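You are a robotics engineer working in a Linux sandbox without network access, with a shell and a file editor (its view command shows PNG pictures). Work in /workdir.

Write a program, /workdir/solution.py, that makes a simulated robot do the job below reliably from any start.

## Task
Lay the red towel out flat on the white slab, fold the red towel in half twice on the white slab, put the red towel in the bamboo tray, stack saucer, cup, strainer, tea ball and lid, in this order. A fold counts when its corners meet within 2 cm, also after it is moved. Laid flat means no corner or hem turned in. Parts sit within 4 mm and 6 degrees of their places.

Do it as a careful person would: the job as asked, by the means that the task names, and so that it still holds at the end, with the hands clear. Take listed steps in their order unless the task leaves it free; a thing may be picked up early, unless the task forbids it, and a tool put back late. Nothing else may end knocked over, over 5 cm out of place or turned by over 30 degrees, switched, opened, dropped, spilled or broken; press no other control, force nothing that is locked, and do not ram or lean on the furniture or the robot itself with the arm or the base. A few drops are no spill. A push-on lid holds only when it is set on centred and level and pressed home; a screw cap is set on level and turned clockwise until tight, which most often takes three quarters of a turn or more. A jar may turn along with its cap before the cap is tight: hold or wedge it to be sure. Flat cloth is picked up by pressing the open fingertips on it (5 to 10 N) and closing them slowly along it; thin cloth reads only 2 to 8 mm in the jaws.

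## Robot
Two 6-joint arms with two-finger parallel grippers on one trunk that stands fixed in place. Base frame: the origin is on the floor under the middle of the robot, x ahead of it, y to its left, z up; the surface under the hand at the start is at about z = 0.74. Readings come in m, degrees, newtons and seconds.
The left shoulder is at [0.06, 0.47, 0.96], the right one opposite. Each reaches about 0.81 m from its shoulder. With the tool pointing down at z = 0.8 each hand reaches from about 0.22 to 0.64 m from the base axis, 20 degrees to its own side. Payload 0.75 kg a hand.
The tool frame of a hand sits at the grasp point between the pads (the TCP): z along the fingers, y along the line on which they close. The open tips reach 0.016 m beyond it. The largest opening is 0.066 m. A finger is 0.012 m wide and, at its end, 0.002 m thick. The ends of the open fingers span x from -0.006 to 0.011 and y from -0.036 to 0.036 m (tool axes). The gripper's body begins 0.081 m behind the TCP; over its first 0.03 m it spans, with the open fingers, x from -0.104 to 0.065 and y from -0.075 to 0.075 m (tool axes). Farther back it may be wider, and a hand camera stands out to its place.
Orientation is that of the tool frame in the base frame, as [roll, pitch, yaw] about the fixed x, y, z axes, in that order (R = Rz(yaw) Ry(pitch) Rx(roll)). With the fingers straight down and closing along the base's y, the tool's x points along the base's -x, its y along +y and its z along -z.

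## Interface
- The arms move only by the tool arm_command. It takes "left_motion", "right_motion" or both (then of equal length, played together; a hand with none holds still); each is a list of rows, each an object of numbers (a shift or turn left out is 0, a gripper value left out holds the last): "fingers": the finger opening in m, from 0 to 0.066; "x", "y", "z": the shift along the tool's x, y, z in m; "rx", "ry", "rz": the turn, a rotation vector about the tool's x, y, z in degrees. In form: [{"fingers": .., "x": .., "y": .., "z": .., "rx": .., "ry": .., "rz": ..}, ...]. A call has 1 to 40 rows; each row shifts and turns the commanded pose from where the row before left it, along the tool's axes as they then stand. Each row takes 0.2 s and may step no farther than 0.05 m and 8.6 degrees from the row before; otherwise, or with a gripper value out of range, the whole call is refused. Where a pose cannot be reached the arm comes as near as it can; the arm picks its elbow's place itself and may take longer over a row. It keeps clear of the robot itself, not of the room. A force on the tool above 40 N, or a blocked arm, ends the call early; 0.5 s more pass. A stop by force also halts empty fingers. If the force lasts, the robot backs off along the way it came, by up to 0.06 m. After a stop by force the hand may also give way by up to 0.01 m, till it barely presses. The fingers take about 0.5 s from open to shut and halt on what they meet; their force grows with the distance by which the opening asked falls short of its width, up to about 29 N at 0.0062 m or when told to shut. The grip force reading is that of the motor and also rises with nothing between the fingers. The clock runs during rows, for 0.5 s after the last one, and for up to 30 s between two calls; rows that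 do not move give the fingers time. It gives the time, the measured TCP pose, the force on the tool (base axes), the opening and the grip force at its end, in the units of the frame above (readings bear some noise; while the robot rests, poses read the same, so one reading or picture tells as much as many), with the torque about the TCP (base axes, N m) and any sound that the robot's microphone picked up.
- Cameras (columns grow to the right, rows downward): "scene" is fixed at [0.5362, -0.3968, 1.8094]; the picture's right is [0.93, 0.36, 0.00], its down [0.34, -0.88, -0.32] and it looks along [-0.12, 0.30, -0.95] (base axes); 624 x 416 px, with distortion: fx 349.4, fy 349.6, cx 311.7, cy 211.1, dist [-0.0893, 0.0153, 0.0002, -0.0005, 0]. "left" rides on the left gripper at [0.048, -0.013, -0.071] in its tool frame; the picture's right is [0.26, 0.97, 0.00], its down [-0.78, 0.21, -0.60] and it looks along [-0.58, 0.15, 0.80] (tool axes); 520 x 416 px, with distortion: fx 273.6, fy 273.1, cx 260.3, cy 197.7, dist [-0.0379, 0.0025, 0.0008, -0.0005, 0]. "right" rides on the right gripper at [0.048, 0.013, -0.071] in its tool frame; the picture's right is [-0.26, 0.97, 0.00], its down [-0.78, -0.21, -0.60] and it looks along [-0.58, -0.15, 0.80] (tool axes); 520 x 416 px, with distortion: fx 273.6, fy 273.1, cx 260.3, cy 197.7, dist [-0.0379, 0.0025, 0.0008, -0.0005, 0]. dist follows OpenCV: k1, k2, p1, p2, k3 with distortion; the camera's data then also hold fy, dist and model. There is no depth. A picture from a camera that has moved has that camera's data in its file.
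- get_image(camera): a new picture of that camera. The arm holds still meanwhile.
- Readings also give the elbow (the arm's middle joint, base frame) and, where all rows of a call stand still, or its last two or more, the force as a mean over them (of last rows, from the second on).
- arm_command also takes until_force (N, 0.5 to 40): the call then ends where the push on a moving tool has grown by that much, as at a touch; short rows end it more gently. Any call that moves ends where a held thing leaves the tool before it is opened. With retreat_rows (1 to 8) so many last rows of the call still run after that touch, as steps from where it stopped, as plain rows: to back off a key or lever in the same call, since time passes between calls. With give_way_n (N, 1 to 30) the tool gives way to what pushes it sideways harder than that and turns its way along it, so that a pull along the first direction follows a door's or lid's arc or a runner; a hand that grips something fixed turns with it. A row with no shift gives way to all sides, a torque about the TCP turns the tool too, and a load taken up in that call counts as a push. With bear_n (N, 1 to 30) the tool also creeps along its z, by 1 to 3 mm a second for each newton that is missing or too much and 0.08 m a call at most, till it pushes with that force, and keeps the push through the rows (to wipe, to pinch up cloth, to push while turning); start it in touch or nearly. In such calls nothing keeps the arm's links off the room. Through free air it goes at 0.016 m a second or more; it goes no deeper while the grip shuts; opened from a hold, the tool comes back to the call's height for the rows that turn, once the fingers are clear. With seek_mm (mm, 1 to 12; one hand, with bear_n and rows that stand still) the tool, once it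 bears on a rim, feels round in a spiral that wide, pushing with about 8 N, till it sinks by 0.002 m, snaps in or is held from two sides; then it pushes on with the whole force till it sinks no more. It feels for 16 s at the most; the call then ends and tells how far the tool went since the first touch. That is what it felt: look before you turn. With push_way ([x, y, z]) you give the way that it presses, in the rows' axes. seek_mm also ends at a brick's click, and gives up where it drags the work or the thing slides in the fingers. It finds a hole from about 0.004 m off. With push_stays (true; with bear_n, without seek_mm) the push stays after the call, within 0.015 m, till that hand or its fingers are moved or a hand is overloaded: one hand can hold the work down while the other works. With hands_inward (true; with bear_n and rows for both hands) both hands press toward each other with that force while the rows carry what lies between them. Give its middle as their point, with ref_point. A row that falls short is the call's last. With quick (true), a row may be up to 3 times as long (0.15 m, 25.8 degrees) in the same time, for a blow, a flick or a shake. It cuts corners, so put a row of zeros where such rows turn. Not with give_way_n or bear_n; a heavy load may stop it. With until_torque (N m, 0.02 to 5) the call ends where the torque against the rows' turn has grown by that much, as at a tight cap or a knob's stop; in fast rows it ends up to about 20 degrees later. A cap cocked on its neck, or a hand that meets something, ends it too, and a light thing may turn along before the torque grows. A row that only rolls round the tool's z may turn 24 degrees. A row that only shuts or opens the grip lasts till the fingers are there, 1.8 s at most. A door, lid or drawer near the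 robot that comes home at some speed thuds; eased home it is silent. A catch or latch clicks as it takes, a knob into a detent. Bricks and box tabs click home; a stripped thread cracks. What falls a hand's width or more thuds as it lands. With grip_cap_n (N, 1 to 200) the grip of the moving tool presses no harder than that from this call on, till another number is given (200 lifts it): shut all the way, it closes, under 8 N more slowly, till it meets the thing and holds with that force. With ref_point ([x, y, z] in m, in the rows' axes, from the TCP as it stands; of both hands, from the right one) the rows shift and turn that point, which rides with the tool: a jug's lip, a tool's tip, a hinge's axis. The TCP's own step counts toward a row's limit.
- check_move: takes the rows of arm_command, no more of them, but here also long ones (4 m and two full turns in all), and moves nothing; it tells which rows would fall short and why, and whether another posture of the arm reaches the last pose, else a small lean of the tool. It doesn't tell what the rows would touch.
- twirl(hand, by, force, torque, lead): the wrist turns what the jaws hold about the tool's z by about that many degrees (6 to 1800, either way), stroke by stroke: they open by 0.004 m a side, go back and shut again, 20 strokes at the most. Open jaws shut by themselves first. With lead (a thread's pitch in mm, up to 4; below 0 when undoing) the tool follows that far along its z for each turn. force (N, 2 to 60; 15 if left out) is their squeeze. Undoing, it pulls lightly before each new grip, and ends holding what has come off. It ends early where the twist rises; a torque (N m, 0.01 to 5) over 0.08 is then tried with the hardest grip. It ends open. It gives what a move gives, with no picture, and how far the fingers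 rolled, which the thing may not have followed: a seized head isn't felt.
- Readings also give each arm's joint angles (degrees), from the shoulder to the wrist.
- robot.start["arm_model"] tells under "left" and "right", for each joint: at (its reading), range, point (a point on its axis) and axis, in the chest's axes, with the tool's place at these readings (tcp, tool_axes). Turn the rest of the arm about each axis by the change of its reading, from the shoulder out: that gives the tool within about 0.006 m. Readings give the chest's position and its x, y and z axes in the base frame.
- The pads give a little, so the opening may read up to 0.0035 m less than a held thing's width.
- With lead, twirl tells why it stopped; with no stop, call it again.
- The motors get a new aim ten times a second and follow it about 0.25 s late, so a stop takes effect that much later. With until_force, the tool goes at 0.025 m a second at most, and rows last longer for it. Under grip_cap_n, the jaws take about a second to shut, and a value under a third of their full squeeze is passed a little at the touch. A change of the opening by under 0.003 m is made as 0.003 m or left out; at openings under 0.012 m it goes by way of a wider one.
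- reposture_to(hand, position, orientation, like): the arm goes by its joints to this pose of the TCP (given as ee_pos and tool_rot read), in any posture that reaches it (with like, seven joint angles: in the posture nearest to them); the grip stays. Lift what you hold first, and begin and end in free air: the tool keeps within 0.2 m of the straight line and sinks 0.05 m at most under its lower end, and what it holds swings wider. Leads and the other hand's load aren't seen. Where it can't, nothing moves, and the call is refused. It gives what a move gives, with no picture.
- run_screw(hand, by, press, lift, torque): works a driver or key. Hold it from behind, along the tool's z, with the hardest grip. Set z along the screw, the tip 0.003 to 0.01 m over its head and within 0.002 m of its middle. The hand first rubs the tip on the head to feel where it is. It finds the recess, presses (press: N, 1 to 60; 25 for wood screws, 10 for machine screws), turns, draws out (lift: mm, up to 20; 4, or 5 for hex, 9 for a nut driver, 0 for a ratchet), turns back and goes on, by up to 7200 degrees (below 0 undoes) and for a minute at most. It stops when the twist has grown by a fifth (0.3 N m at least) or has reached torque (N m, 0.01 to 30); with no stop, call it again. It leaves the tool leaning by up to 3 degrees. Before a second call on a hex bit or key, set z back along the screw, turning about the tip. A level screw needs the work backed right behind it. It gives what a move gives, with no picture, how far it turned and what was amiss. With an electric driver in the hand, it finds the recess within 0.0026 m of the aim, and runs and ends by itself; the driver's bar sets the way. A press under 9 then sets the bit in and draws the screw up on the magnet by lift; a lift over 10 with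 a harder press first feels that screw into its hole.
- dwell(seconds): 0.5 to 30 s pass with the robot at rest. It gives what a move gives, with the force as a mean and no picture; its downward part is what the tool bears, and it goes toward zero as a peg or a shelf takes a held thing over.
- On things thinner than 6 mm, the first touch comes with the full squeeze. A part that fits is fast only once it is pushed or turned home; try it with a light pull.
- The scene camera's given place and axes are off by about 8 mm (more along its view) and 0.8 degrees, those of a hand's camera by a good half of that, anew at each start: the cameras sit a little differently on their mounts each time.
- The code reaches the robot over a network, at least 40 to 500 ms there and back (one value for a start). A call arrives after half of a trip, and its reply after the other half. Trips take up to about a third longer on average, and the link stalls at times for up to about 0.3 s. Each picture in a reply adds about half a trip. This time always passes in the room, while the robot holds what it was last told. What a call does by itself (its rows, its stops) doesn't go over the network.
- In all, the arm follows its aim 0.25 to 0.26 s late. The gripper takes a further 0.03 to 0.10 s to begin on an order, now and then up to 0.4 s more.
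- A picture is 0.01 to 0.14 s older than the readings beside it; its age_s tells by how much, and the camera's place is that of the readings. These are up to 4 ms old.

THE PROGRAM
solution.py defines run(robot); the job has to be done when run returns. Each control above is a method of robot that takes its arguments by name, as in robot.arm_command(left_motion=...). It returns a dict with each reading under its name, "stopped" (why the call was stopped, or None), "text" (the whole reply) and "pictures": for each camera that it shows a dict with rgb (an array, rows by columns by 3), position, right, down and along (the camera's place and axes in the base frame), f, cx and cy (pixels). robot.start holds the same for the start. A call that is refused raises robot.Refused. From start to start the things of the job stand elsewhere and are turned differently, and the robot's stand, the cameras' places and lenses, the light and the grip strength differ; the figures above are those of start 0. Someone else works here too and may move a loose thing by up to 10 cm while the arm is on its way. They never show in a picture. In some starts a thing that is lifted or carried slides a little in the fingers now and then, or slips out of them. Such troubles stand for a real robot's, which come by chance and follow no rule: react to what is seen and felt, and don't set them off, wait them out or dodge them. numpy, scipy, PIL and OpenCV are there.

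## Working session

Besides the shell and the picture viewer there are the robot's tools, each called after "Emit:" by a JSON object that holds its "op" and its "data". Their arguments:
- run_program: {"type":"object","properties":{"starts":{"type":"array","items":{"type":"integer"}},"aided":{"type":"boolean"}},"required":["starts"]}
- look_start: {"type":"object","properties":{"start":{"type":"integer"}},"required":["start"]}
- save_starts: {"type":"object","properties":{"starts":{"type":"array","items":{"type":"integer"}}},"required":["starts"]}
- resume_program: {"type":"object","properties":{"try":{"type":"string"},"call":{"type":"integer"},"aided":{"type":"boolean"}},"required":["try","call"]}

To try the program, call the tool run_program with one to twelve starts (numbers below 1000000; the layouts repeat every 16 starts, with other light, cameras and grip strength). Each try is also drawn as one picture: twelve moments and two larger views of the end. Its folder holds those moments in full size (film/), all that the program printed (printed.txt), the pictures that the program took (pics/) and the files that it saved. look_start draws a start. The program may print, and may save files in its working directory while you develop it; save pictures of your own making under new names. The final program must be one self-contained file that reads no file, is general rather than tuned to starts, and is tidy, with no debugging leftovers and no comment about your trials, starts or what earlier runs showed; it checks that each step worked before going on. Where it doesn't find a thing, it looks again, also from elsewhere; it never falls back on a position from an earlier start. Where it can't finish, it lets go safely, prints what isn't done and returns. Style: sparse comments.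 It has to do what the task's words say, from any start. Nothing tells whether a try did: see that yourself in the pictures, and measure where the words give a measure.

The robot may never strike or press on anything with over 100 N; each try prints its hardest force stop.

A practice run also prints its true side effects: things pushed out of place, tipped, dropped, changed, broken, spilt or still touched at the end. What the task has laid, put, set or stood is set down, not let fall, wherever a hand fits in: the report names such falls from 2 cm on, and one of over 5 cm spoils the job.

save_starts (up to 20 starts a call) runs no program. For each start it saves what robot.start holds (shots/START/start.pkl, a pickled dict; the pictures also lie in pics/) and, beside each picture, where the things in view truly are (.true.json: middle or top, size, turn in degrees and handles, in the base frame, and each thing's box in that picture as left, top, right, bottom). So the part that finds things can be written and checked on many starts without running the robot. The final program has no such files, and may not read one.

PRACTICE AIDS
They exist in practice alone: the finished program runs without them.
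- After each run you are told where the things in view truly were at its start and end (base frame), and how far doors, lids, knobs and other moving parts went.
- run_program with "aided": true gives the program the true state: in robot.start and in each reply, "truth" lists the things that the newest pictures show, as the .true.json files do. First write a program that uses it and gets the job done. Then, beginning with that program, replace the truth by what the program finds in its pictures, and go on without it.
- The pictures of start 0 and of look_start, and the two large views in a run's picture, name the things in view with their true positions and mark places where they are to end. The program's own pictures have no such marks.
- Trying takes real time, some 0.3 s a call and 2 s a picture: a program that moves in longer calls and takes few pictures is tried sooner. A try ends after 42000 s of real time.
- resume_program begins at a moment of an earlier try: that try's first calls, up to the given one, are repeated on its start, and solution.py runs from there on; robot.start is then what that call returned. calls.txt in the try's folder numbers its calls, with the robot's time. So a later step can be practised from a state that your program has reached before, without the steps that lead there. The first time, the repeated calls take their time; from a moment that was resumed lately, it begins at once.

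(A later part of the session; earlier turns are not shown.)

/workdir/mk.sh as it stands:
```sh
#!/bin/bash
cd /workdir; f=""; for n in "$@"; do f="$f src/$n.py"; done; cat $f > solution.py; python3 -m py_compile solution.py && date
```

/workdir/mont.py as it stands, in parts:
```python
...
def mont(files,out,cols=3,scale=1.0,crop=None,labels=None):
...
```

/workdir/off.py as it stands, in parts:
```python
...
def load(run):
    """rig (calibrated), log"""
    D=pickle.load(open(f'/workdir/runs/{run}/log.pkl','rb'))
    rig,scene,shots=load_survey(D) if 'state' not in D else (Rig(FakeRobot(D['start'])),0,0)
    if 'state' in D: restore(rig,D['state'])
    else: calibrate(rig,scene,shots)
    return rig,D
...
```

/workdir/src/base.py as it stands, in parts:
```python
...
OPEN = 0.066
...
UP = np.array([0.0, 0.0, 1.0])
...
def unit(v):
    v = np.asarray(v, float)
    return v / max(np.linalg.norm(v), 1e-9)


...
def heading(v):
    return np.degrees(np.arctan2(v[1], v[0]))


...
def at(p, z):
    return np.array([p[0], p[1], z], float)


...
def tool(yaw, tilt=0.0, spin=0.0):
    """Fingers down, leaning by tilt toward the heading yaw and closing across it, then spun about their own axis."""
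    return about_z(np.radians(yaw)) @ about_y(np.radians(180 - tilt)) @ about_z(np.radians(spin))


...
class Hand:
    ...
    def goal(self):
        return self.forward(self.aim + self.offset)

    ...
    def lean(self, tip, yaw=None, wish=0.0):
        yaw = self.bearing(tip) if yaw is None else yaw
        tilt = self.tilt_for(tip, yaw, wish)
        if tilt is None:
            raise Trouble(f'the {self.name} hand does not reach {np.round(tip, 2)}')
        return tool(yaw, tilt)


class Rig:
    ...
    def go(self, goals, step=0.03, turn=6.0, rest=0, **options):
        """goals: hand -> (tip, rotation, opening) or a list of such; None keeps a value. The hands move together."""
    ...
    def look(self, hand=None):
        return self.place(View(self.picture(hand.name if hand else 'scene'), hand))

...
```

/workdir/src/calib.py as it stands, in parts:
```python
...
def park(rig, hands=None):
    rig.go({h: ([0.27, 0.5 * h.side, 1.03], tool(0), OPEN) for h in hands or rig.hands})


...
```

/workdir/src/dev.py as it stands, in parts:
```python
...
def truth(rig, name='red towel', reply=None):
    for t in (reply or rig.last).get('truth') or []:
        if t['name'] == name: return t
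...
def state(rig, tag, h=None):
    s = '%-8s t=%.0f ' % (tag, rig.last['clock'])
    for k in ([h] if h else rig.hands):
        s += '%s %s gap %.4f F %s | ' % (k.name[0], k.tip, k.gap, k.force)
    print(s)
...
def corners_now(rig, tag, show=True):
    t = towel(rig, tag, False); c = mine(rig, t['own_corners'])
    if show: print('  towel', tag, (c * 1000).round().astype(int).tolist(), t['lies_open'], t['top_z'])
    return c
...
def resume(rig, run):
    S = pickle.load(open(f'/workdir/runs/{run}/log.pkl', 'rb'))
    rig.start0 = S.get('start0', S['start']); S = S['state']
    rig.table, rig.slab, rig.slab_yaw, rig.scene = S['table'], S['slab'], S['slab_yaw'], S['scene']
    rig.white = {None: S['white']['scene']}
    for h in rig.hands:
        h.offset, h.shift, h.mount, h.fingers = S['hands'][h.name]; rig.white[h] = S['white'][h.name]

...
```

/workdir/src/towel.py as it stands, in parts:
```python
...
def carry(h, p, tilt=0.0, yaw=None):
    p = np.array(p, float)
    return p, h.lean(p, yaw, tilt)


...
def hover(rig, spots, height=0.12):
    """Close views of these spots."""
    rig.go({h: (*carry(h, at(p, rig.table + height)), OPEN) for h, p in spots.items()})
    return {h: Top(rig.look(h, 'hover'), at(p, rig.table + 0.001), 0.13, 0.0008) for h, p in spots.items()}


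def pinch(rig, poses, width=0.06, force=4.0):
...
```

```bash
cd /workdir && cat src/cloth.py src/towel.py
```

```text
# ---------------------------------------------------------------- seeing the towel

class Top:
    """What a view shows of a level square, as seen from above: rows run along x, columns along y."""

    def __init__(self, view, centre, half, step):
        self.view, self.step, self.origin = view, step, np.asarray(centre, float) - [half, half, 0]
        n = int(2 * half / step)
        pixels = view.pixels(self.places(np.stack(np.meshgrid(np.arange(n), np.arange(n)), -1))).astype(np.float32)
        self.rgb = cv2.remap(view.rgb, pixels, None, cv2.INTER_LINEAR).astype(np.float32) / view.white
        self.seen = cv2.remap(view.clear, pixels, None, cv2.INTER_NEAREST) > 0
        self.open = self.shaped(self.seen, cv2.MORPH_ERODE, 0.008)
        r, g, b = np.moveaxis(self.rgb, -1, 0)
        self.red = (r - g - 1.35 * np.maximum(g - b, 0)) / (r + 0.08)
        pink = self.shaped((self.red > 0.075) & (r - g > 0.03) & self.seen, cv2.MORPH_OPEN, 0.002)
        red = self.shaped(pink & (self.red > 0.3), cv2.MORPH_OPEN, 0.004)
        self.cloth = ndimage.binary_fill_holes(ndimage.binary_propagation(red, mask=self.shaped(pink, cv2.MORPH_CLOSE, 0.012)))

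    def shaped(self, mask, how, width):
        n = int(width / self.step) | 1
        disc = cv2.getStructuringElement(cv2.MORPH_ELLIPSE, (n, n))
        return cv2.morphologyEx(mask.astype(np.uint8), how, disc, borderType=cv2.BORDER_CONSTANT, borderValue=0) > 0

    def places(self, pixels):
        pixels = np.asarray(pixels, float)
        return self.origin + self.step * np.stack([pixels[..., 1], pixels[..., 0], 0 * pixels[..., 0]], -1)

    def pixels(self, places):
        return (np.asarray(places, float) - self.origin)[..., 1::-1] / self.step

    def value(self, image, places):
        return sample(image.astype(np.float32), self.pixels(places))

    def outlines(self):
        """Of each piece of cloth, counter-clockwise, a point a millimetre."""
        for line in cv2.findContours(self.cloth.astype(np.uint8), cv2.RETR_EXTERNAL, cv2.CHAIN_APPROX_NONE)[0]:
            if cv2.contourArea(line) * self.step ** 2 > 5e-4:
                line = self.places(ndimage.gaussian_filter1d(line[:, 0].astype(float), 0.8, axis=0, mode='wrap'))
                line = np.r_[line, line[:1]]
                way = np.r_[0, np.cumsum(np.linalg.norm(np.diff(line, axis=0), axis=1))]
                yield np.array([np.interp(np.arange(0, way[-1], 0.001), way, k) for k in line.T]).T

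    def grain(self, places):
        """Heading of the stripes there, up to a quarter turn, and how clear it is."""
        smooth = cv2.GaussianBlur(self.red, (0, 0), 0.0008 / self.step)
        slope = self.value(cv2.Sobel(smooth, -1, 0, 1), places) + 1j * self.value(cv2.Sobel(smooth, -1, 1, 0), places)
        total = np.sum(slope ** 4 / (np.abs(slope) ** 2 + 1e-9))
        return np.degrees(np.angle(total)) / 4, abs(total) / (np.sum(np.abs(slope) ** 2) + 1e-9)


def straight(points):
    """Middle and direction of the line through the points, and how far they stray from it."""
    middle = points.mean(0)
    way = np.linalg.svd(points - middle)[2][0]
    way *= np.sign(way @ (points[-1] - points[0]))
    return middle, way, float(np.sqrt(np.mean(np.cross(points - middle, way)[:, 2] ** 2)))


class Corner:
    """Where two straight edges of the outline meet. flaw is under 1 for a corner of the towel; ear is how much of its tip is missing."""

    def __init__(self, top, line, k):
        legs = [line[(k + s * np.arange(16, 46)) % len(line)] for s in (1, -1)]
        legs = [leg[top.value(top.open, leg) > 0.99] for leg in legs]
        self.flaw, self.point = np.inf, line[k]
        if min(map(len, legs)) < 12:
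            return
        (p, a, bent_a), (q, b, bent_b) = map(straight, legs)
        self.point = p + a * np.cross(q - p, b)[2] / (np.cross(a, b)[2] + 1e-9)
        self.edges, self.inward = (a, b), unit(a + b)
        self.ear = float(np.linalg.norm(line - self.point, axis=1).min())
        steps = np.arange(0.008, 0.05, 0.001)
        inside = self.point + steps[:, None, None] * a + steps[:, None] * b
        grain, clear = top.grain(inside[top.value(top.cloth & top.open, inside) > 0.99])
        self.flaws = np.array([abs(np.degrees(np.arccos(np.clip(a @ b, -1, 1))) - 90) / 20, max(bent_a, bent_b) / 0.002, self.ear / 0.022,
                               abs(wrap(grain - heading(self.inward) - 45, 90)) / 14, (1 - clear) / 0.7])
        self.flaw = float(self.flaws.max() + 0.1 * self.flaws.sum()) / 1.3


def find_corners(top):
    found = []
    for line in top.outlines():
        ahead, behind = np.roll(line, -28, 0) - line, np.roll(line, 28, 0) - line
        angle = np.degrees(np.arctan2(np.cross(ahead, behind)[:, 2], np.sum(ahead * behind, 1))) % 360
        peaks = (angle < 135) & (angle == ndimage.minimum_filter1d(angle, 35, mode='wrap')) & (top.value(top.open, line) > 0.99)
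        found += [Corner(top, line, k) for k in np.nonzero(peaks)[0]]
    return sorted((c for c in found if c.flaw < 3), key=lambda c: c.flaw)


# ---------------------------------------------------------------- handling the towel

LONG, SHORT = 0.36, 0.25
BITE = 0.022        # how far inside a corner the fingers close


def holds(h):
    return 0.0003 < h.gap < 0.016


def other(rig, h):
    return rig.right if h is rig.left else rig.left


def carry(h, p, tilt=0.0, yaw=None):
    p = np.array(p, float)
    return p, h.lean(p, yaw, tilt)


def overview(rig):
    top = Top(rig.look(), rig.slab + 0.001 * UP, 0.46, 0.002)
    if not top.cloth.any():
        raise Trouble('the towel was not found')
    return top


def end_of(top, way):
    """The cloth's farthest point that way, and the way into the cloth from there."""
    cloth = top.places(np.argwhere(top.cloth)[:, ::-1])
    if not len(cloth):
        return None
    point = cloth[np.argmax(cloth @ way)]
    return point, unit(cloth[np.linalg.norm(cloth - point, axis=1) < 0.045].mean(0) - point)


def straddling(rig, h, p, inward):
    """A pose with the fingertips level, on both sides of the line from p inward as nearly as the arm can."""
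    p = at(p, rig.table)
    off = wrap(heading(inward) - h.bearing(p), 180)
    for share in np.linspace(1, 0, 10):
        yaw = h.bearing(p) + share * off
        tilt = h.tilt_for(p, yaw)
        if tilt is not None and (abs(tilt) <= 20 or share == 0):
            return p, tool(yaw, tilt)
    raise Trouble(f'the {h.name} hand does not reach the towel')


def hover(rig, spots, height=0.12):
    """Close views of these spots."""
    rig.go({h: (*carry(h, at(p, rig.table + height)), OPEN) for h, p in spots.items()})
    return {h: Top(rig.look(h, 'hover'), at(p, rig.table + 0.001), 0.13, 0.0008) for h, p in spots.items()}


def pinch(rig, poses, width=0.06, force=4.0):
    rig.go({h: [(p + 0.06 * UP, R, width), (p + 0.015 * UP, R)] for h, (p, R) in poses.items()})
    rig.settle(poses, 0.002)
    rig.go({h: (p - 0.002 * UP, R) for h, (p, R) in poses.items()}, step=0.007, free=False)
    down = {h: h.aim for h in poses}
    for _ in range(3):
        rows = int(max(h.gap for h in poses) / 0.009) + 2
        shut = {h: [None, None, *np.linspace(h.gap, 0, rows + 1)[1:], 0] for h in poses}
        e1 = {h: h.tip - poses[h][0] for h in poses}
        if rig.send({h: [(h.pushing(-force * UP), w) for w in shut[h]] for h in poses}, free=False):
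            break
    for h in poses:
        rig.look(h, 'shut')
        print('  pinch', h.name, 'down', (e1[h] * 1000).round(1), 'shut', ((h.tip - poses[h][0]) * 1000).round(1), 'gap', h.gap, 't', rig.last['clock'])
        h.aim = down[h]
    rig.go({h: (p + 0.04 * UP, R) for h, (p, R) in poses.items()}, step=0.015)
    return all(holds(h) for h in poses)


def let_go(rig, hands):
    """Opens, and leaves upward and back."""
    rig.go({h: [(None, None, 0.015), (None, None, 0.03), (h.tip + 0.05 * UP,), (*carry(h, at(h.tip, max(h.tip[2], rig.table) + 0.1)), OPEN)] for h in hands}, step=0.02)


def take_end(rig, h, guess, way):
    """Grips the cloth at its farthest point that way."""
    for bite in (BITE, BITE + 0.01, BITE + 0.02):
        for _ in range(3):
            end = end_of(hover(rig, {h: guess})[h], way)
            if end is None:
                return False
            guess, moved = end[0], dist(end[0], guess)
            if moved < 0.03:
                break
        if pinch(rig, {h: straddling(rig, h, end[0] + bite * end[1], end[1])}):
            return True
    return False


def trail(rig, h, length):
    """Lets the towel hang out from the hand, and lays its tail toward the other arm. Gives the way of the tail."""
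    near = np.array([rig.slab[0] - 0.13, h.side * max(h.side * rig.slab[1] - 0.13, -0.12), 0])
    far = np.array([rig.slab[0] + 0.08, rig.slab[1] + h.side * 0.14, 0])
    way, z = unit(near - far), rig.table
    rig.go({h: [carry(h, at(h.tip, z + 0.15), 15), carry(h, at((h.tip + near) / 2, z + 0.42), 35), carry(h, at(near, z + 0.47), 45)]}, rest=3)
    corners_now(rig, 'high')
    if holds(h):
        rig.go({h: [carry(h, at(near, z + length), 40), carry(h, at(near - 0.1 * way, z + length - 0.06), 35),
                    carry(h, at(far, z + 0.1), 20)]}, step=0.025)
    return way


def abreast(rig, x, y, height, width, tilt=0.0, yaw=50.0):
    return {h: carry(h, [x, y + h.side * width / 2, rig.table + height], tilt, -yaw * h.side) for h in rig.hands}


def stretch(rig, x, y, height, least, most):
    """Moves the hands apart till the cloth between them is taut, and gives that width."""
    left, right = rig.hands
    rig.go(abreast(rig, x, y, height, least, 35), step=0.025)
    for width in np.arange(least + 0.02, most + 0.04, 0.02):
        if not (holds(left) and holds(right)):
            break
        rig.go(abreast(rig, x, y, height, width, 35), step=0.006, free=False)
        apart = dist(left.tip, right.tip)
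        print('   w %.3f apart %.4f' % (width, apart), left.gap, right.gap)
        if width - apart > 0.014:
            return apart


def together(*poses):
    return {h: [p[h] for p in poses] for h in poses[0]}


def spread(rig, least, most, drop, x_end):
    """Stretches the towel between the hands, and lays it down while drawing it toward the robot."""
    y, x = rig.slab[1] / 2, rig.slab[0] + 0.08
    rig.go({h: carry(h, at(h.tip, rig.table + 0.14), 10) for h in rig.hands})
    width = stretch(rig, x, y, drop + 0.06, least, most)
    corners_now(rig, 'taut')
    if width is None:
        return False
    width -= 0.01
    rig.go(together(abreast(rig, x + 0.04, y, drop + 0.02, width, 35), abreast(rig, x - 0.04, y, drop - 0.05, width, 30),
                    abreast(rig, x_end + 0.06, y, 0.05, width, 10), abreast(rig, x_end, y, 0.015, width)), step=0.02)
    corners_now(rig, 'laid')
    return all(holds(h) for h in rig.hands)


def true_corner(rig, h, guess, within=0.06):
    for _ in range(2):
        found = [c for c in find_corners(hover(rig, {h: guess})[h]) if dist(c.point, guess) < within]
        print('   corners', [((c.point * 1000).round()[:2].tolist(), c.flaws.round(1).tolist()) for c in found[:2]])
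        if not found:
            return None
        if dist(found[0].point, guess) < 0.02:
            break
        guess = found[0].point
    return found[0] if found[0].flaw < 1.2 else None


def open_up(rig, top):
    """From any heap to a towel that lies nearly flat."""
    way = np.array([-1.0, 0, 0])
    point = end_of(top, way)[0]
    h = min(rig.hands, key=lambda h: dist(h.shoulder, point))
    if not take_end(rig, h, point, way):
        return
    length = 0.3
    for _ in range(4):
        way = trail(rig, h, length)
        if not holds(h):
            return
        corners_now(rig, 'tail')
        point = end_of(overview(rig), way)[0]
        length = np.linalg.norm(h.tip - point) + 0.02
        print('  tail', point, 'length %.3f' % length)
        if length < 0.36:
            rig.go({h: carry(h, at(h.tip, rig.table + 0.03))})
            let_go(rig, [h])
            park(rig, [h])
        h = other(rig, h)
        if not take_end(rig, h, point, way):
            return
        if holds(other(rig, h)):
            break
        length = 0.41
    else:
        return
    if not spread(rig, length - 0.05, np.hypot(LONG, SHORT), 0.21, rig.slab[0] - 0.18):
        return
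    h = rig.right
    let_go(rig, [h])
    point = end_of(overview(rig), unit([1.0, 0.6 * h.side, 0]))[0]
    corner = true_corner(rig, h, point)
    if corner and pinch(rig, {h: straddling(rig, h, corner.point + BITE * corner.inward, corner.inward)}):
        spread(rig, LONG - 0.08, LONG, SHORT, rig.slab[0] - 0.18)
```

```bash
cd /workdir && cat src/dev.py src/e6.py src/e7.py; cat off.py sh.py
```

```text
import pickle
np.set_printoptions(precision=4, suppress=True, linewidth=200)
LOG, MOVES = [], []
def truth(rig, name='red towel', reply=None):
    for t in (reply or rig.last).get('truth') or []:
        if t['name'] == name: return t
_look = Rig.look
def look(self, hand=None, tag=''):
    v = _look(self, hand); LOG[-1].update(p=v.p, R=v.R, tag=tag, table=self.table); return v
Rig.look = look
_picture = Rig.picture
def picture(self, cam, tag=''):
    pic = _picture(self, cam)
    LOG.append(dict(tag=tag, cam=cam, pic=pic, truth=self.seen.get('truth'), q={h.name: h.q.copy() for h in self.hands}, gap={h.name: h.gap for h in self.hands}, off={h.name: h.offset.copy() for h in self.hands}, clock=self.last['clock'], call=len(MOVES)))
    return pic
Rig.picture = picture
_send = Rig.send
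def send(self, tracks, **o):
    ok = _send(self, tracks, **o)
    MOVES.append({h.name: dict(aim=h.aim.copy(), goal=h.goal[0], order=h.order.copy(), q=h.q.copy(), F=h.force.copy(), gap=h.gap, moved=h in tracks, tip=h.tip) for h in self.hands} | dict(ok=ok, stopped=self.last['stopped'], clock=self.last['clock'], text=self.last['text'], n=len(next(iter(tracks.values()))), o=o))
    if not ok and not o.get('until_force'): print('!! call not played', self.last['clock'], self.last['stopped'], [l for l in self.last['text'].split('\n') if 'short' in l])
    return ok
Rig.send = send
def state(rig, tag, h=None):
    s = '%-8s t=%.0f ' % (tag, rig.last['clock'])
    for k in ([h] if h else rig.hands):
        s += '%s %s gap %.4f F %s | ' % (k.name[0], k.tip, k.gap, k.force)
    print(s)
def towel(rig, tag, show=True):
    rig.look(None, tag)
    t = truth(rig, reply=rig.seen)
    if t and show: print('  towel', tag, t['own_corners'], t['lies_open'], t['top_z'], {k: v for k, v in t.items() if k not in ('name', 'centre', 'corners', 'own_corners', 'lies_open', 'top_z', 'box')} or '')
    return t
def save(**extra):
    pickle.dump(dict(pics=LOG, moves=MOVES, **extra), open('log.pkl', 'wb'))

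def mine(rig, p):
    s = np.array(truth(rig, 'white slab', rig.start0)['top'])
    return (np.array(p) - s) @ about_z(rig.slab_yaw).T + rig.slab
def corners_now(rig, tag, show=True):
    t = towel(rig, tag, False); c = mine(rig, t['own_corners'])
    if show: print('  towel', tag, (c * 1000).round().astype(int).tolist(), t['lies_open'], t['top_z'])
    return c
def keep(rig):
    return dict(table=rig.table, slab=rig.slab, slab_yaw=rig.slab_yaw, scene=rig.scene, hands={h.name: (h.offset, h.shift, h.mount, h.fingers) for h in rig.hands},
                white={h.name if h else 'scene': w for h, w in rig.white.items()})
def resume(rig, run):
    S = pickle.load(open(f'/workdir/runs/{run}/log.pkl', 'rb'))
    rig.start0 = S.get('start0', S['start']); S = S['state']
    rig.table, rig.slab, rig.slab_yaw, rig.scene = S['table'], S['slab'], S['slab_yaw'], S['scene']
    rig.white = {None: S['white']['scene']}
    for h in rig.hands:
        h.offset, h.shift, h.mount, h.fingers = S['hands'][h.name]; rig.white[h] = S['white'][h.name]

def run(robot):
    rig = Rig(robot); rig.start0 = robot.start
    try: job(rig)
    except Trouble as e: print('TROUBLE', e)
    finally: save(start=robot.start, start0=rig.start0, state=keep(rig))

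def edges_of(corner, toward):
    return sorted(corner.edges, key=lambda e: -e @ toward)

def on_edge(rig, h, corner, toward, width, inset=0.012):
    a, b = edges_of(corner, toward)
    p = at(corner.point + (0.012 + width / 2) * a + inset * b, rig.table)
    yaw = h.bearing(p) + wrap(heading(a) + 90 - h.bearing(p), 180)
    return p, h.lean(p, yaw)

def any_corner(rig, h, guess):
    found = [c for c in find_corners(hover(rig, {h: guess + [-0.03, 0, 0]})[h]) if dist(c.point, guess) < 0.04]
    print('   corners', [((c.point * 1000).round()[:2].tolist(), c.flaws.round(1).tolist()) for c in found[:2]])
    return found[0]

MODE = 'edge'
def job(rig):
    L, R = rig.hands
    resume(rig, '014_start9'); s = rig.slab
    c = corners_now(rig, 'begin')
    C = {L: any_corner(rig, L, c[1]), R: any_corner(rig, R, c[0])}
    W = 0.06
    if MODE == 'straddle':
        P = {h: straddling(rig, h, k.point + BITE * k.inward, k.inward) for h, k in C.items()}; yaw = -45
    else:
        P = {h: on_edge(rig, h, k, C[other(rig, h)].point - k.point, W) for h, k in C.items()}; yaw = 0
    print([heading(-Rt[:, 0]) for p, Rt in P.values()])
    if not pinch(rig, P, width=W, force=5): return
    y = 0.015; w0 = dist(L.tip, R.tip)
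    A = lambda x, z, w: abreast(rig, x, y, z, w, 0, yaw)
    rig.go(together(A(0.42, 0.15, w0 - 0.03), A(0.32, 0.30, w0 - 0.03)), step=0.025)
    for w in (w0 - 0.01, w0 + 0.005):
        rig.go(A(0.32, 0.30, w), step=0.006, free=False); print(w, dist(L.tip, R.tip), L.gap, R.gap)
    w = dist(L.tip, R.tip) - 0.002
    corners_now(rig, 'taut')
    rig.go(together(A(0.28, 0.25, w), A(0.36, 0.19, w), A(0.5, 0.04, w), A(0.54, 0.012, w)), step=0.02)
    corners_now(rig, 'laid')
    rig.go(A(0.54, -0.002, w), step=0.007, free=False)
    tracks = {}
    for h in rig.hands:
        p, Rt = h.goal; tracks[h] = []
        for k in range(9):
            o = 0.008 * k
            h.aim = h.inverse(p + [0, h.side * o / 2 * (MODE != 'straddle'), 0], Rt, h.aim + h.offset) - h.offset
            tracks[h].append((h.pushing(-3 * UP), o))
    down = {h: h.aim for h in rig.hands}
    rig.send(tracks, free=False)
    for h in rig.hands: rig.look(h, 'opened'); h.aim = down[h]
    rig.go({h: (h.goal[0] + 0.04 * UP,) for h in rig.hands}, step=0.015)
    c = corners_now(rig, 'x', False)
    hover(rig, {L: c[1], R: c[0]}); hover(rig, {L: c[2], R: c[3]})
    park(rig)
    corners_now(rig, 'flat')

def job(rig):
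    L, R = rig.hands
    resume(rig, '019_start9'); s = rig.slab
    c = corners_now(rig, 'begin')
    mid = {L: (c[1] + c[2]) / 2, R: (c[0] + c[3]) / 2}
    P = {h: (at(m - [0, h.side * 0.016, 0], rig.table), tool(-90 * h.side)) for h, m in mid.items()}
    rig.go({h: (p + 0.12 * UP, Rt, OPEN) for h, (p, Rt) in P.items()})
    ok = pinch(rig, P, width=0.06, force=5)
    corners_now(rig, 'pinched'); state(rig, 'pinched')
    if not ok: return
    y = (L.tip[1] + R.tip[1]) / 2; w = dist(L.tip, R.tip)
    A = lambda x, z, t: {h: ([x, y + h.side * w / 2, rig.table + z], tool(0, t, 90 * h.side)) for h in rig.hands}
    rig.go(together(A(0.42, 0.17, 0), A(0.52, 0.17, 0)), step=0.02)
    corners_now(rig, 'hang'); state(rig, 'hang')
    rig.go(together(A(0.52, 0.125, 10), A(0.45, 0.09, 20), A(0.36, 0.03, 40), A(0.33, 0.012, 40)), step=0.015)
    corners_now(rig, 'laid')
    rig.go({h: [(None, None, 0.008), (None, None, 0.016), (h.goal[0] + [-0.045, 0, 0.004],), (h.goal[0] + [-0.06, 0, 0.06],)] for h in rig.hands}, step=0.015, free=False)
    c = corners_now(rig, 'x', False)
    hover(rig, {L: c[1] - [0.06, 0.03, 0], R: c[0] - [0.06, -0.03, 0]})
    park(rig)
    corners_now(rig, 'fold'); print(truth(rig, reply=rig.seen))
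import pickle,numpy as np,sys,time,glob,os
import re as _re
_parts=os.environ.get('PARTS','base cam calib cloth').split()
for f in _parts: exec(open(f'/workdir/src/{f}.py').read())
from mont import mont
np.set_printoptions(precision=2,suppress=True,linewidth=200)
class FakeRobot:
    def __init__(s,start): s.start=start
def load_survey(D):
    rig=Rig(FakeRobot(D['start']));H={h.name:h for h in rig.hands}
    scene=View(D['pics'][0]['pic']);shots=[]
    for d in D['pics'][1:13]:
        shots.append((View(d['pic'],H[d['cam']]),d['q'][d['cam']]))
    return rig,scene,shots
def load(run):
    """rig (calibrated), log"""
    D=pickle.load(open(f'/workdir/runs/{run}/log.pkl','rb'))
    rig,scene,shots=load_survey(D) if 'state' not in D else (Rig(FakeRobot(D['start'])),0,0)
    if 'state' in D: restore(rig,D['state'])
    else: calibrate(rig,scene,shots)
    return rig,D
def restore(rig,S):
    rig.table,rig.slab,rig.slab_yaw,rig.scene=S['table'],S['slab'],S['slab_yaw'],S['scene']
    rig.white={None:S['white']['scene']}
    for h in rig.hands:
        h.offset,h.shift,h.mount,h.fingers=S['hands'][h.name];rig.white[h]=S['white'][h.name]
def view_of(rig,d):
    for h in rig.hands: h.q=d['q'][h.name];h.gap=d['gap'][h.name]
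    return rig.place(View(d['pic'],{h.name:h for h in rig.hands}.get(d['cam'])))
def true_of(d,name='red towel'):
    return next((t for t in d.get('truth') or [] if t['name']==name),None)
def draw(top,corners=(),scale=1):
    im=np.clip(top.rgb*220,0,255).astype(np.uint8)[...,::-1].copy();im[~top.seen]//=3
    P=lambda p:tuple(int(round(k)) for k in top.pixels(p))
    for line in top.outlines(): cv2.polylines(im,[top.pixels(line).round().astype(np.int32)],True,(255,200,0),1)
    for c in corners:
        col=(0,200,0) if c.flaw<1 else (255,0,0)
        for e in c.edges: cv2.line(im,P(c.point),P(c.point+0.02*e),col,1)
        cv2.putText(im,'%.1f'%c.flaw,P(c.point-0.012*c.inward),0,0.4,col,1)
    return im
import pickle,cv2,numpy as np,sys
from mont import mont
# sh.py tags runs...   (scene pictures are cropped)
ims=[];lab=[]
for s in sys.argv[2:]:
    D=pickle.load(open(f'runs/{s}/log.pkl','rb'))
    for k,d in enumerate(D['pics']):
        if any(d['tag'].startswith(t) for t in sys.argv[1].split(',')):
            im=d['pic']['rgb'][...,::-1]
            if d['cam']=='scene': im=cv2.resize(im[60:337,170:517],(520,416),interpolation=cv2.INTER_CUBIC)
            ims.append(im);lab.append(f"{s[9:]} #{k} {d['tag']} {d['cam'][0]}")
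n=len(ims);mont(ims,'v/m.png',3 if n<7 else 4 if n<13 else 5,0.9 if n<7 else 0.7 if n<13 else 0.58,labels=lab)
```

View /workdir/start0/pics/000_scene.png

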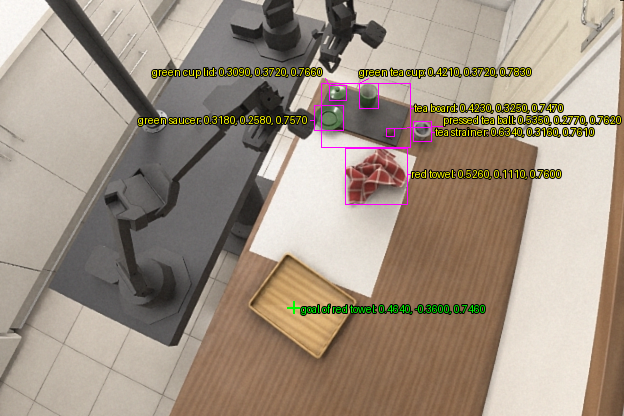

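```bash
cd /workdir && cat shots/9/pics/*scene.true.json | python3 -c "
import json,sys
d=json.load(sys.stdin)
for t in (d if isinstance(d,list) else d.get('things',d)): print(t)
"; tail -3 runs/020_start9/calls.txt; cat mont.py; ls runs | tail -30
```

```text
{'name': 'red towel', 'centre': [0.563, 0.052, 0.76], 'corners': [[0.488, 0.009, 0.751], [0.54, -0.07, 0.741], [0.673, 0.09, 0.752], [0.571, 0.16, 0.741]], 'top_z': 0.802, 'own_corners': [[0.603, 0.163, 0.741], [0.512, 0.047, 0.741], [0.54, -0.07, 0.741], [0.663, 0.089, 0.741]], 'lies_open': 0.22, 'box': [240, 266, 326, 328]}
{'name': 'white slab', 'top': [0.448, -0.02, 0.74], 'size': [0.5, 0.4], 'yaw': -90.0}
{'name': 'towel tray', 'top': [0.435, -0.298, 0.746], 'size': [0.186, 0.246], 'yaw': -84.0}
{'name': 'green saucer', 'centre': [0.303, 0.278, 0.757], 'size': [0.102, 0.102, 0.014], 'yaw': -137.0, 'tilt': 0, 'foot_top_z': [0.75, 0.764], 'box': [325, 172, 359, 204]}
{'name': 'green tea cup', 'centre': [0.668, 0.216, 0.773], 'size': [0.062, 0.062, 0.066], 'yaw': -141.0, 'tilt': 0, 'foot_top_z': [0.74, 0.806], 'box': [339, 302, 364, 327]}
{'name': 'tea strainer', 'centre': [0.464, 0.261, 0.771], 'size': [0.063, 0.063, 0.043], 'yaw': 169.0, 'tilt': 0, 'foot_top_z': [0.75, 0.793], 'box': [339, 227, 361, 249]}
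{'name': 'pressed tea ball', 'centre': [0.53, 0.27, 0.762], 'size': [0.026, 0.026, 0.026], 'yaw': -87.0, 'tilt': 13, 'foot_top_z': [0.745, 0.779], 'box': [353, 258, 362, 268]}
{'name': 'green cup lid', 'centre': [0.551, 0.357, 0.766], 'size': [0.064, 0.064, 0.033], 'yaw': -88.0, 'tilt': 0, 'foot_top_z': [0.75, 0.783], 'box': [378, 252, 400, 275]}
{'name': 'bamboo tray', 'centre': [0.435, -0.298, 0.751], 'size': [0.2, 0.26, 0.022], 'yaw': -84.0, 'tilt': 0, 'foot_top_z': [0.74, 0.762], 'box': [111, 220, 199, 327]}
149 251.4 s get_image
150 254.9 s arm_command
151 254.9 s get_image
import sys,cv2,numpy as np,os
def mont(files,out,cols=3,scale=1.0,crop=None,labels=None):
    ims=[]
    for i,f in enumerate(files):
        im=cv2.imread(f) if isinstance(f,str) else f.copy()
        if crop: im=im[crop[1]:crop[3],crop[0]:crop[2]]
        if scale!=1: im=cv2.resize(im,None,fx=scale,fy=scale,interpolation=cv2.INTER_CUBIC if scale>1 else cv2.INTER_AREA)
        im=np.ascontiguousarray(im)
        t=labels[i] if labels else (os.path.basename(f)[:-4] if isinstance(f,str) else str(i))
        cv2.putText(im,t,(3,14),0,0.5,(0,0,0),3);cv2.putText(im,t,(3,14),0,0.5,(0,255,255),1)
        ims.append(im)
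    H=max(i.shape[0] for i in ims);W=max(i.shape[1] for i in ims)
    cols=min(cols,len(ims))
    rows=(len(ims)+cols-1)//cols
    M=np.zeros((rows*H,cols*W,3),np.uint8)
    for k,im in enumerate(ims):
        r,c=divmod(k,cols);M[r*H:r*H+im.shape[0],c*W:c*W+im.shape[1]]=im
    cv2.imwrite(out,M)
if __name__=='__main__':
    import argparse
    a=argparse.ArgumentParser();a.add_argument('files',nargs='+');a.add_argument('-o',default='v/m.png');a.add_argument('-c',type=int,default=3);a.add_argument('-s',type=float,default=1);a.add_argument('--crop',type=int,nargs=4)
    a=a.parse_args();mont(a.files,a.o,a.c,a.s,a.crop)
004_start1
005_start0
005_start22
005_start3
006_start18
006_start27
006_start28
006_start31
006_start4
006_start9
007_start0
007_start1
007_start5
008_start0
008_start1
008_start5
009_start1
010_start1
011_start1
012_start1
013_start1
014_start0
014_start5
014_start9
015_start9
016_start9
017_start9
018_start9
019_start9
020_start9
```

```bash
cd /workdir && sed -i 's/^LONG, SHORT = 0.36, 0.25/LONG, SHORT = 0.39, 0.27/' src/towel.py && cat > src/e8.py <<'EOF'

def job(rig):
    L, R = rig.hands
    resume(rig, '020_start9'); s = rig.slab
    c = corners_now(rig, 'begin')
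    mid = at(c.mean(0) - [0.068, 0, 0], rig.table + 0.002)
    P = {R: (mid, R.lean(mid, 0))}
    print(mid, np.degrees(np.arccos(-P[R][1][2, 2])))
    rig.go({R: (mid + 0.12 * UP, P[R][1], OPEN), L: ([0.5, 0.36, 0.86], tool(-100, 40))})
    rig.look(L, 'side')
    ok = pinch(rig, P, width=0.06, force=6)
    rig.look(L, 'side')
    corners_now(rig, 'pinched'); state(rig, 'pinched')
    if not ok: return
    z = rig.table
    rig.go({R: [carry(R, at(mid, z + 0.24), 0, 0)]}, step=0.02)
    rig.look(L, 'side')
    corners_now(rig, 'hang'); state(rig, 'hang')
    end = np.array([0.42, -0.08, z]); way = unit([-0.4, -0.9, 0]); yaw = heading(-way)
    A = lambda d, h, t: carry(R, end - d * way + h * UP, t, yaw)
    rig.go({R: [A(0.24, 0.24, 10)]}, step=0.02)
    rig.look(L, 'side')
    corners_now(rig, 'hang2'); state(rig, 'hang2')
    rig.go({R: [A(0.24, 0.185, 10), A(0.16, 0.14, 20), A(0.03, 0.03, 40), A(0, 0.012, 40)]}, step=0.015)
    rig.look(L, 'side')
    corners_now(rig, 'laid'); state(rig, 'laid')
    rig.go({R: [(None, None, 0.012), (None, None, 0.022), (R.goal[0] + 0.045 * way + 0.006 * UP,), (R.goal[0] + 0.06 * way + 0.06 * UP,)]}, step=0.015, free=False)
    rig.look(L, 'side')
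    hover(rig, {R: end - 0.06 * way})
    park(rig, [R])
    corners_now(rig, 'fold'); print(truth(rig, reply=rig.seen))
EOF
./mk.sh base cam calib cloth dev towel e8
```

```text
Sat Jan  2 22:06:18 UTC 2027
```

Emit:
{"op": "resume_program", "data": {"try": "020_start9", "call": 151, "aided": true}}

```text
start 9: the program ran to its end; ended at 296 s after 25 calls; force stops 0; side effects: none; picture: runs/021_start9/film.png
truly, at the start (base frame, m): red towel middle [0.563, 0.052, 0.76], its own corners [[0.603, 0.163, 0.741], [0.512, 0.047, 0.741], [0.54, -0.07, 0.741], [0.663, 0.089, 0.741]], 22% lying open; white slab top [0.448, -0.02, 0.74], turned -90.0 degrees; towel tray top [0.435, -0.298, 0.746], turned -84.0 degrees; green saucer middle [0.303, 0.278, 0.757], turned -137.0 degrees; green tea cup middle [0.668, 0.216, 0.773], turned -141.0 degrees; tea strainer middle [0.464, 0.261, 0.771], turned 169.0 degrees; pressed tea ball middle [0.53, 0.27, 0.762], turned -87.0 degrees; green cup lid middle [0.551, 0.357, 0.766], turned -88.0 degrees; bamboo tray middle [0.435, -0.298, 0.751], turned -84.0 degrees
truly, at the end (base frame, m): red towel middle [0.434, -0.045, 0.752], its own corners [[0.512, 0.035, 0.741], [0.36, 0.049, 0.741], [0.444, 0.065, 0.747], [0.488, 0.042, 0.742]], 24% lying open; white slab top [0.448, -0.02, 0.74], turned -90.0 degrees; towel tray top [0.432, -0.307, 0.746], turned -86.0 degrees; green saucer middle [0.303, 0.278, 0.757], turned -137.0 degrees; green tea cup middle [0.668, 0.216, 0.773], turned -141.0 degrees; tea strainer middle [0.464, 0.261, 0.771], turned 169.0 degrees; pressed tea ball middle [0.53, 0.27, 0.762], turned -87.0 degrees; green cup lid middle [0.551, 0.357, 0.766], turned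 -88.0 degrees; tea board middle [0.415, 0.309, 0.747], turned -86.0 degrees; bamboo tray middle [0.432, -0.307, 0.751], turned -86.0 degrees
  towel begin [[454, -190, 744], [453, 202, 750], [450, 204, 742], [452, -187, 742]] 0.51 0.751
[0.3841 0.0068 0.7412] 0.0
  pinch right down [ 1.6 -1.4 -0.4] shut [ 4.8 -1.5 -0.5] gap 0.0085 t 271.0
  towel pinched [[448, -155, 745], [434, 166, 752], [431, 180, 743], [447, -154, 743]] 0.41 0.812
pinched  t=273 l [0.5    0.3617 0.8638] gap 0.0660 F [-8.6 -1.5  0.5] | r [0.3842 0.0029 0.7756] gap 0.0026 F [ 2.4  3.5 -5. ] | 
  towel hang [[428, 8, 806], [397, 32, 800], [382, 18, 774], [403, -1, 797]] 0.08 1.009
hang     t=276 l [0.5    0.3617 0.8638] gap 0.0660 F [-7.7 -0.7  0.5] | r [0.3826 0.0083 0.9846] gap 0.0026 F [ -7.9 -13.2  -5.1] | 
  towel hang2 [[566, 194, 813], [525, 214, 804], [516, 209, 777], [546, 188, 803]] 0.08 0.997
hang2    t=280 l [0.5    0.3617 0.8638] gap 0.0660 F [-7.8 -0.5  0.7] | r [0.5186 0.137  0.975 ] gap 0.0026 F [-12.1 -11.4  -1.7] | 
  towel laid [[526, 58, 740], [380, 85, 740], [464, 94, 749], [502, 67, 741]] 0.24 0.782
laid     t=286 l [0.5    0.3616 0.8638] gap 0.0660 F [-7.3 -0.5  1.6] | r [ 0.4196 -0.0752  0.754 ] gap 0.0026 F [ 5.2  5.2 -3.5] | 
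  towel fold [[512, 39, 740], [359, 52, 740], [443, 68, 746], [487, 46, 741]] 0.24 0.786
{'name': 'red towel', 'centre': [0.434, -0.045, 0.752], 'corners': [[0.36, 0.049, 0.741], [0.402, -0.146, 0.752], [0.5, -0.078, 0.743], [0.512, 0.035, 0.741]], 'top_z': 0.786, 'own_corners': [[0.512, 0.035, 0.741], [0.36, 0.049, 0.741], [0.444, 0.065, 0.747], [0.488, 0.042, 0.742]], 'lies_open': 0.24}
```

```bash
cd /workdir && python3 sh.py side,hover,fold,shut 021_start9
```

```text
(no output)
```

View /workdir/v/m.png

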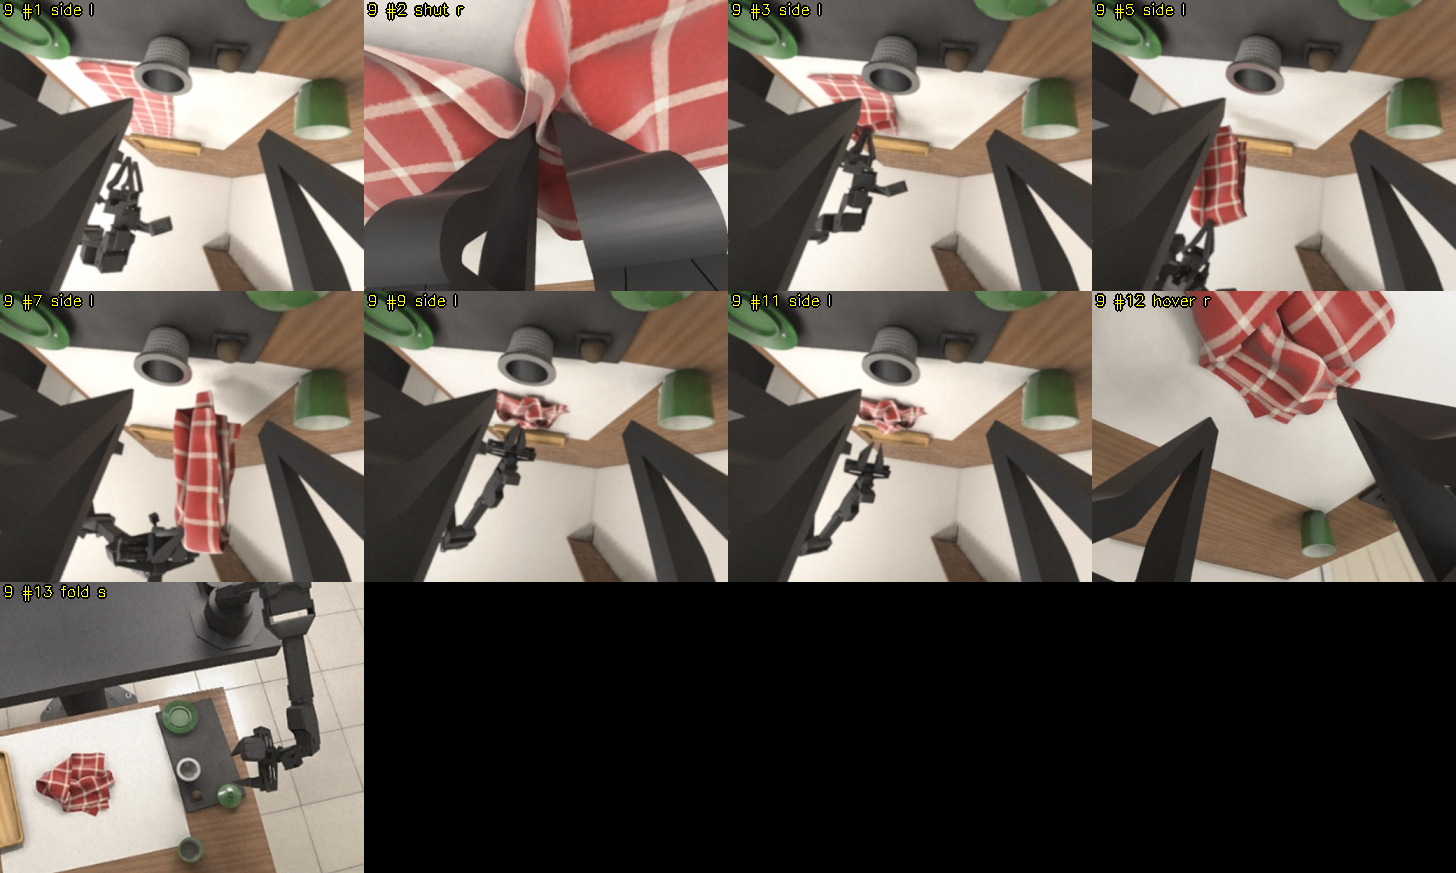

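```bash
cd /workdir && python3 - <<'EOF'
import pickle,cv2,numpy as np
from mont import mont
D=pickle.load(open('runs/021_start9/log.pkl','rb'))
ims=[]
for k,box in ((0,(170,150,370,350)),(4,(170,150,370,350)),(6,(170,150,370,350)),(13,(170,150,370,350))):
    im=D['pics'][k]['pic']['rgb'][...,::-1][box[1]:box[3],box[0]:box[2]]
    ims.append(cv2.resize(im,(480,480),interpolation=cv2.INTER_CUBIC))
for k in (5,7):
    im=D['pics'][k]['pic']['rgb'][::-1,::-1,::-1]
    ims.append(cv2.resize(im[10:310,160:460],(480,480),interpolation=cv2.INTER_CUBIC))
mont(ims,'v/m.png',3)
EOF
```

```text
(no output)
```

View /workdir/v/m.png

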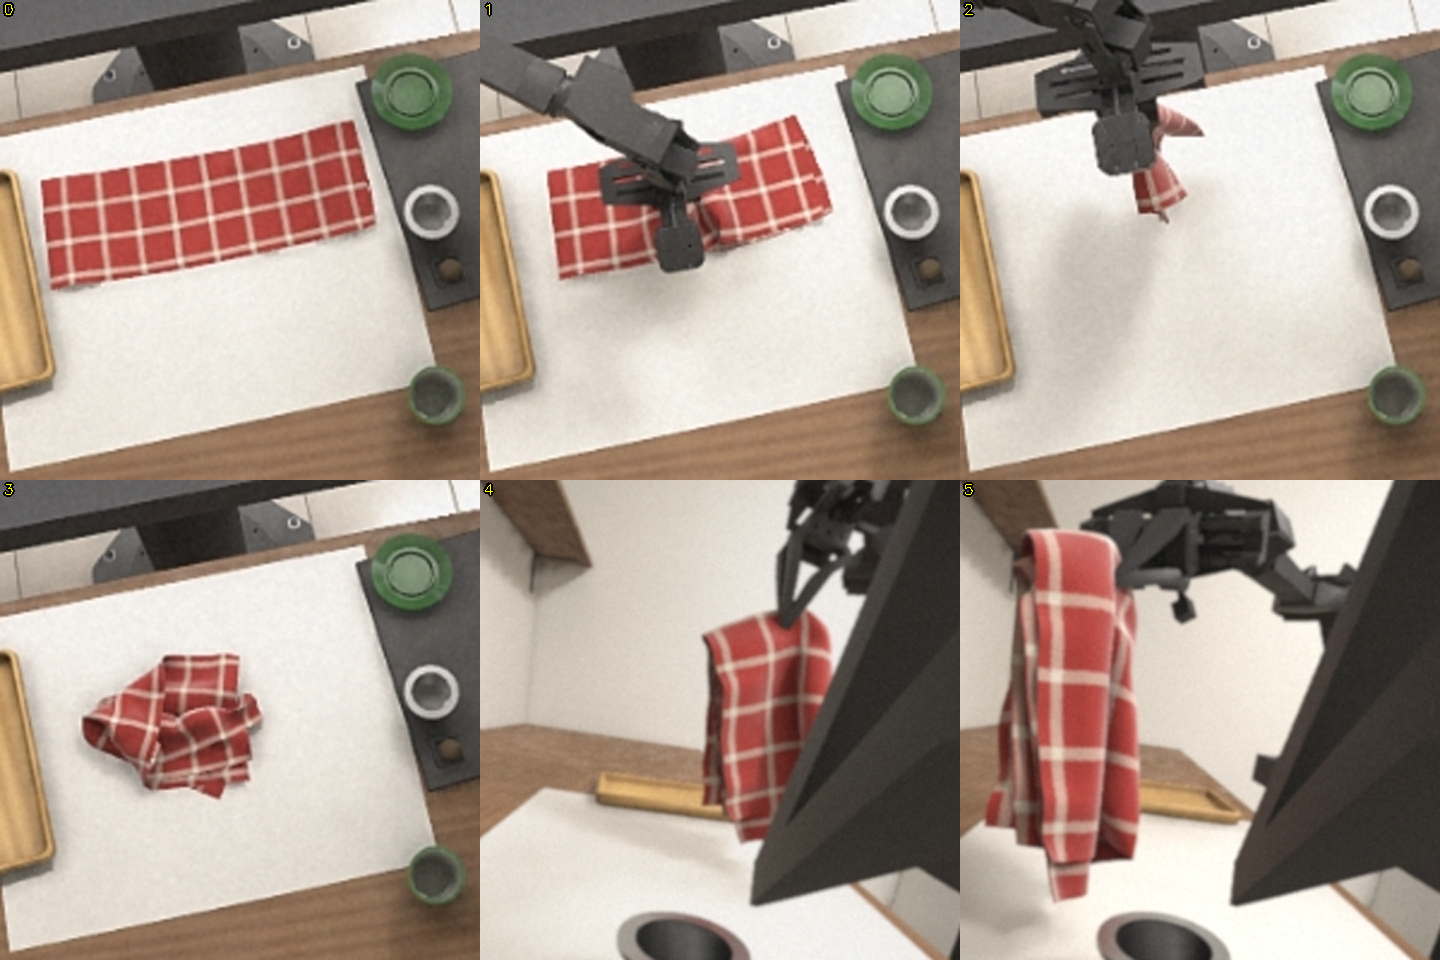

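```bash
cd /workdir && cat > lay.py <<'EOF'
import json,glob,numpy as np,cv2
import matplotlib
EOF
python3 - <<'EOF'
import json,glob,numpy as np,cv2
from mont import mont
ims=[]
for s in range(16):
    T={}
    for f in glob.glob(f'shots/{s}/pics/*.true.json'):
        d=json.load(open(f))
        for t in (d if isinstance(d,list) else d.get('things',d)): T[t['name']]=t
    im=np.full((300,520,3),255,np.uint8)
    P=lambda p:(int(260-p[1]*400),int(330-p[0]*400+20))
    def rect(c,size,yaw,col):
        a=np.radians(yaw);R=np.array([[np.cos(a),-np.sin(a)],[np.sin(a),np.cos(a)]])
        q=np.array([[-1,-1],[1,-1],[1,1],[-1,1]])*np.array(size[:2])/2@R.T+c[:2]
        cv2.polylines(im,[np.array([P(k) for k in q])],True,col,1);return q
    sl=T['white slab'];rect(sl['top'],sl['size'],sl['yaw'],(150,150,150))
    tr=T['bamboo tray'];q=rect(tr['centre'],tr['size'],tr['yaw'],(0,150,220))
    b=T.get('tea board');qb=rect(b['centre'],b['size'],b['yaw'],(0,0,0)) if b else None
    for n,t in T.items():
        if 'green' in n or 'tea s' in n or 'ball' in n:
            cv2.circle(im,P(t['centre']),int(t['size'][0]*200),(0,150,0),1);cv2.putText(im,n.split()[-1][:2],(P(t['centre'])[0]-7,P(t['centre'])[1]+4),0,0.35,(0,0,0))
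    cv2.polylines(im,[np.array([P(k) for k in T['red towel']['corners']])],True,(0,0,255),1)
    for y in (-.47,.47): cv2.circle(im,P((0.06,y)),int(0.585*400),(255,200,200),1)
    print(s,'slab',sl['top'][:2],'tray',tr['centre'][:2],tr['yaw'],'ymax %.3f'%q[:,1].max(),'board ymin',None if qb is None else round(qb[:,1].min(),3), b and (b['centre'][:2],b['yaw']))
    ims.append(im[:,30:490])
mont(ims,'v/m.png',4,0.85)
EOF
```

```text
Traceback (most recent call last):
  File "<stdin>", line 16, in <module>
KeyError: 'bamboo tray'
```

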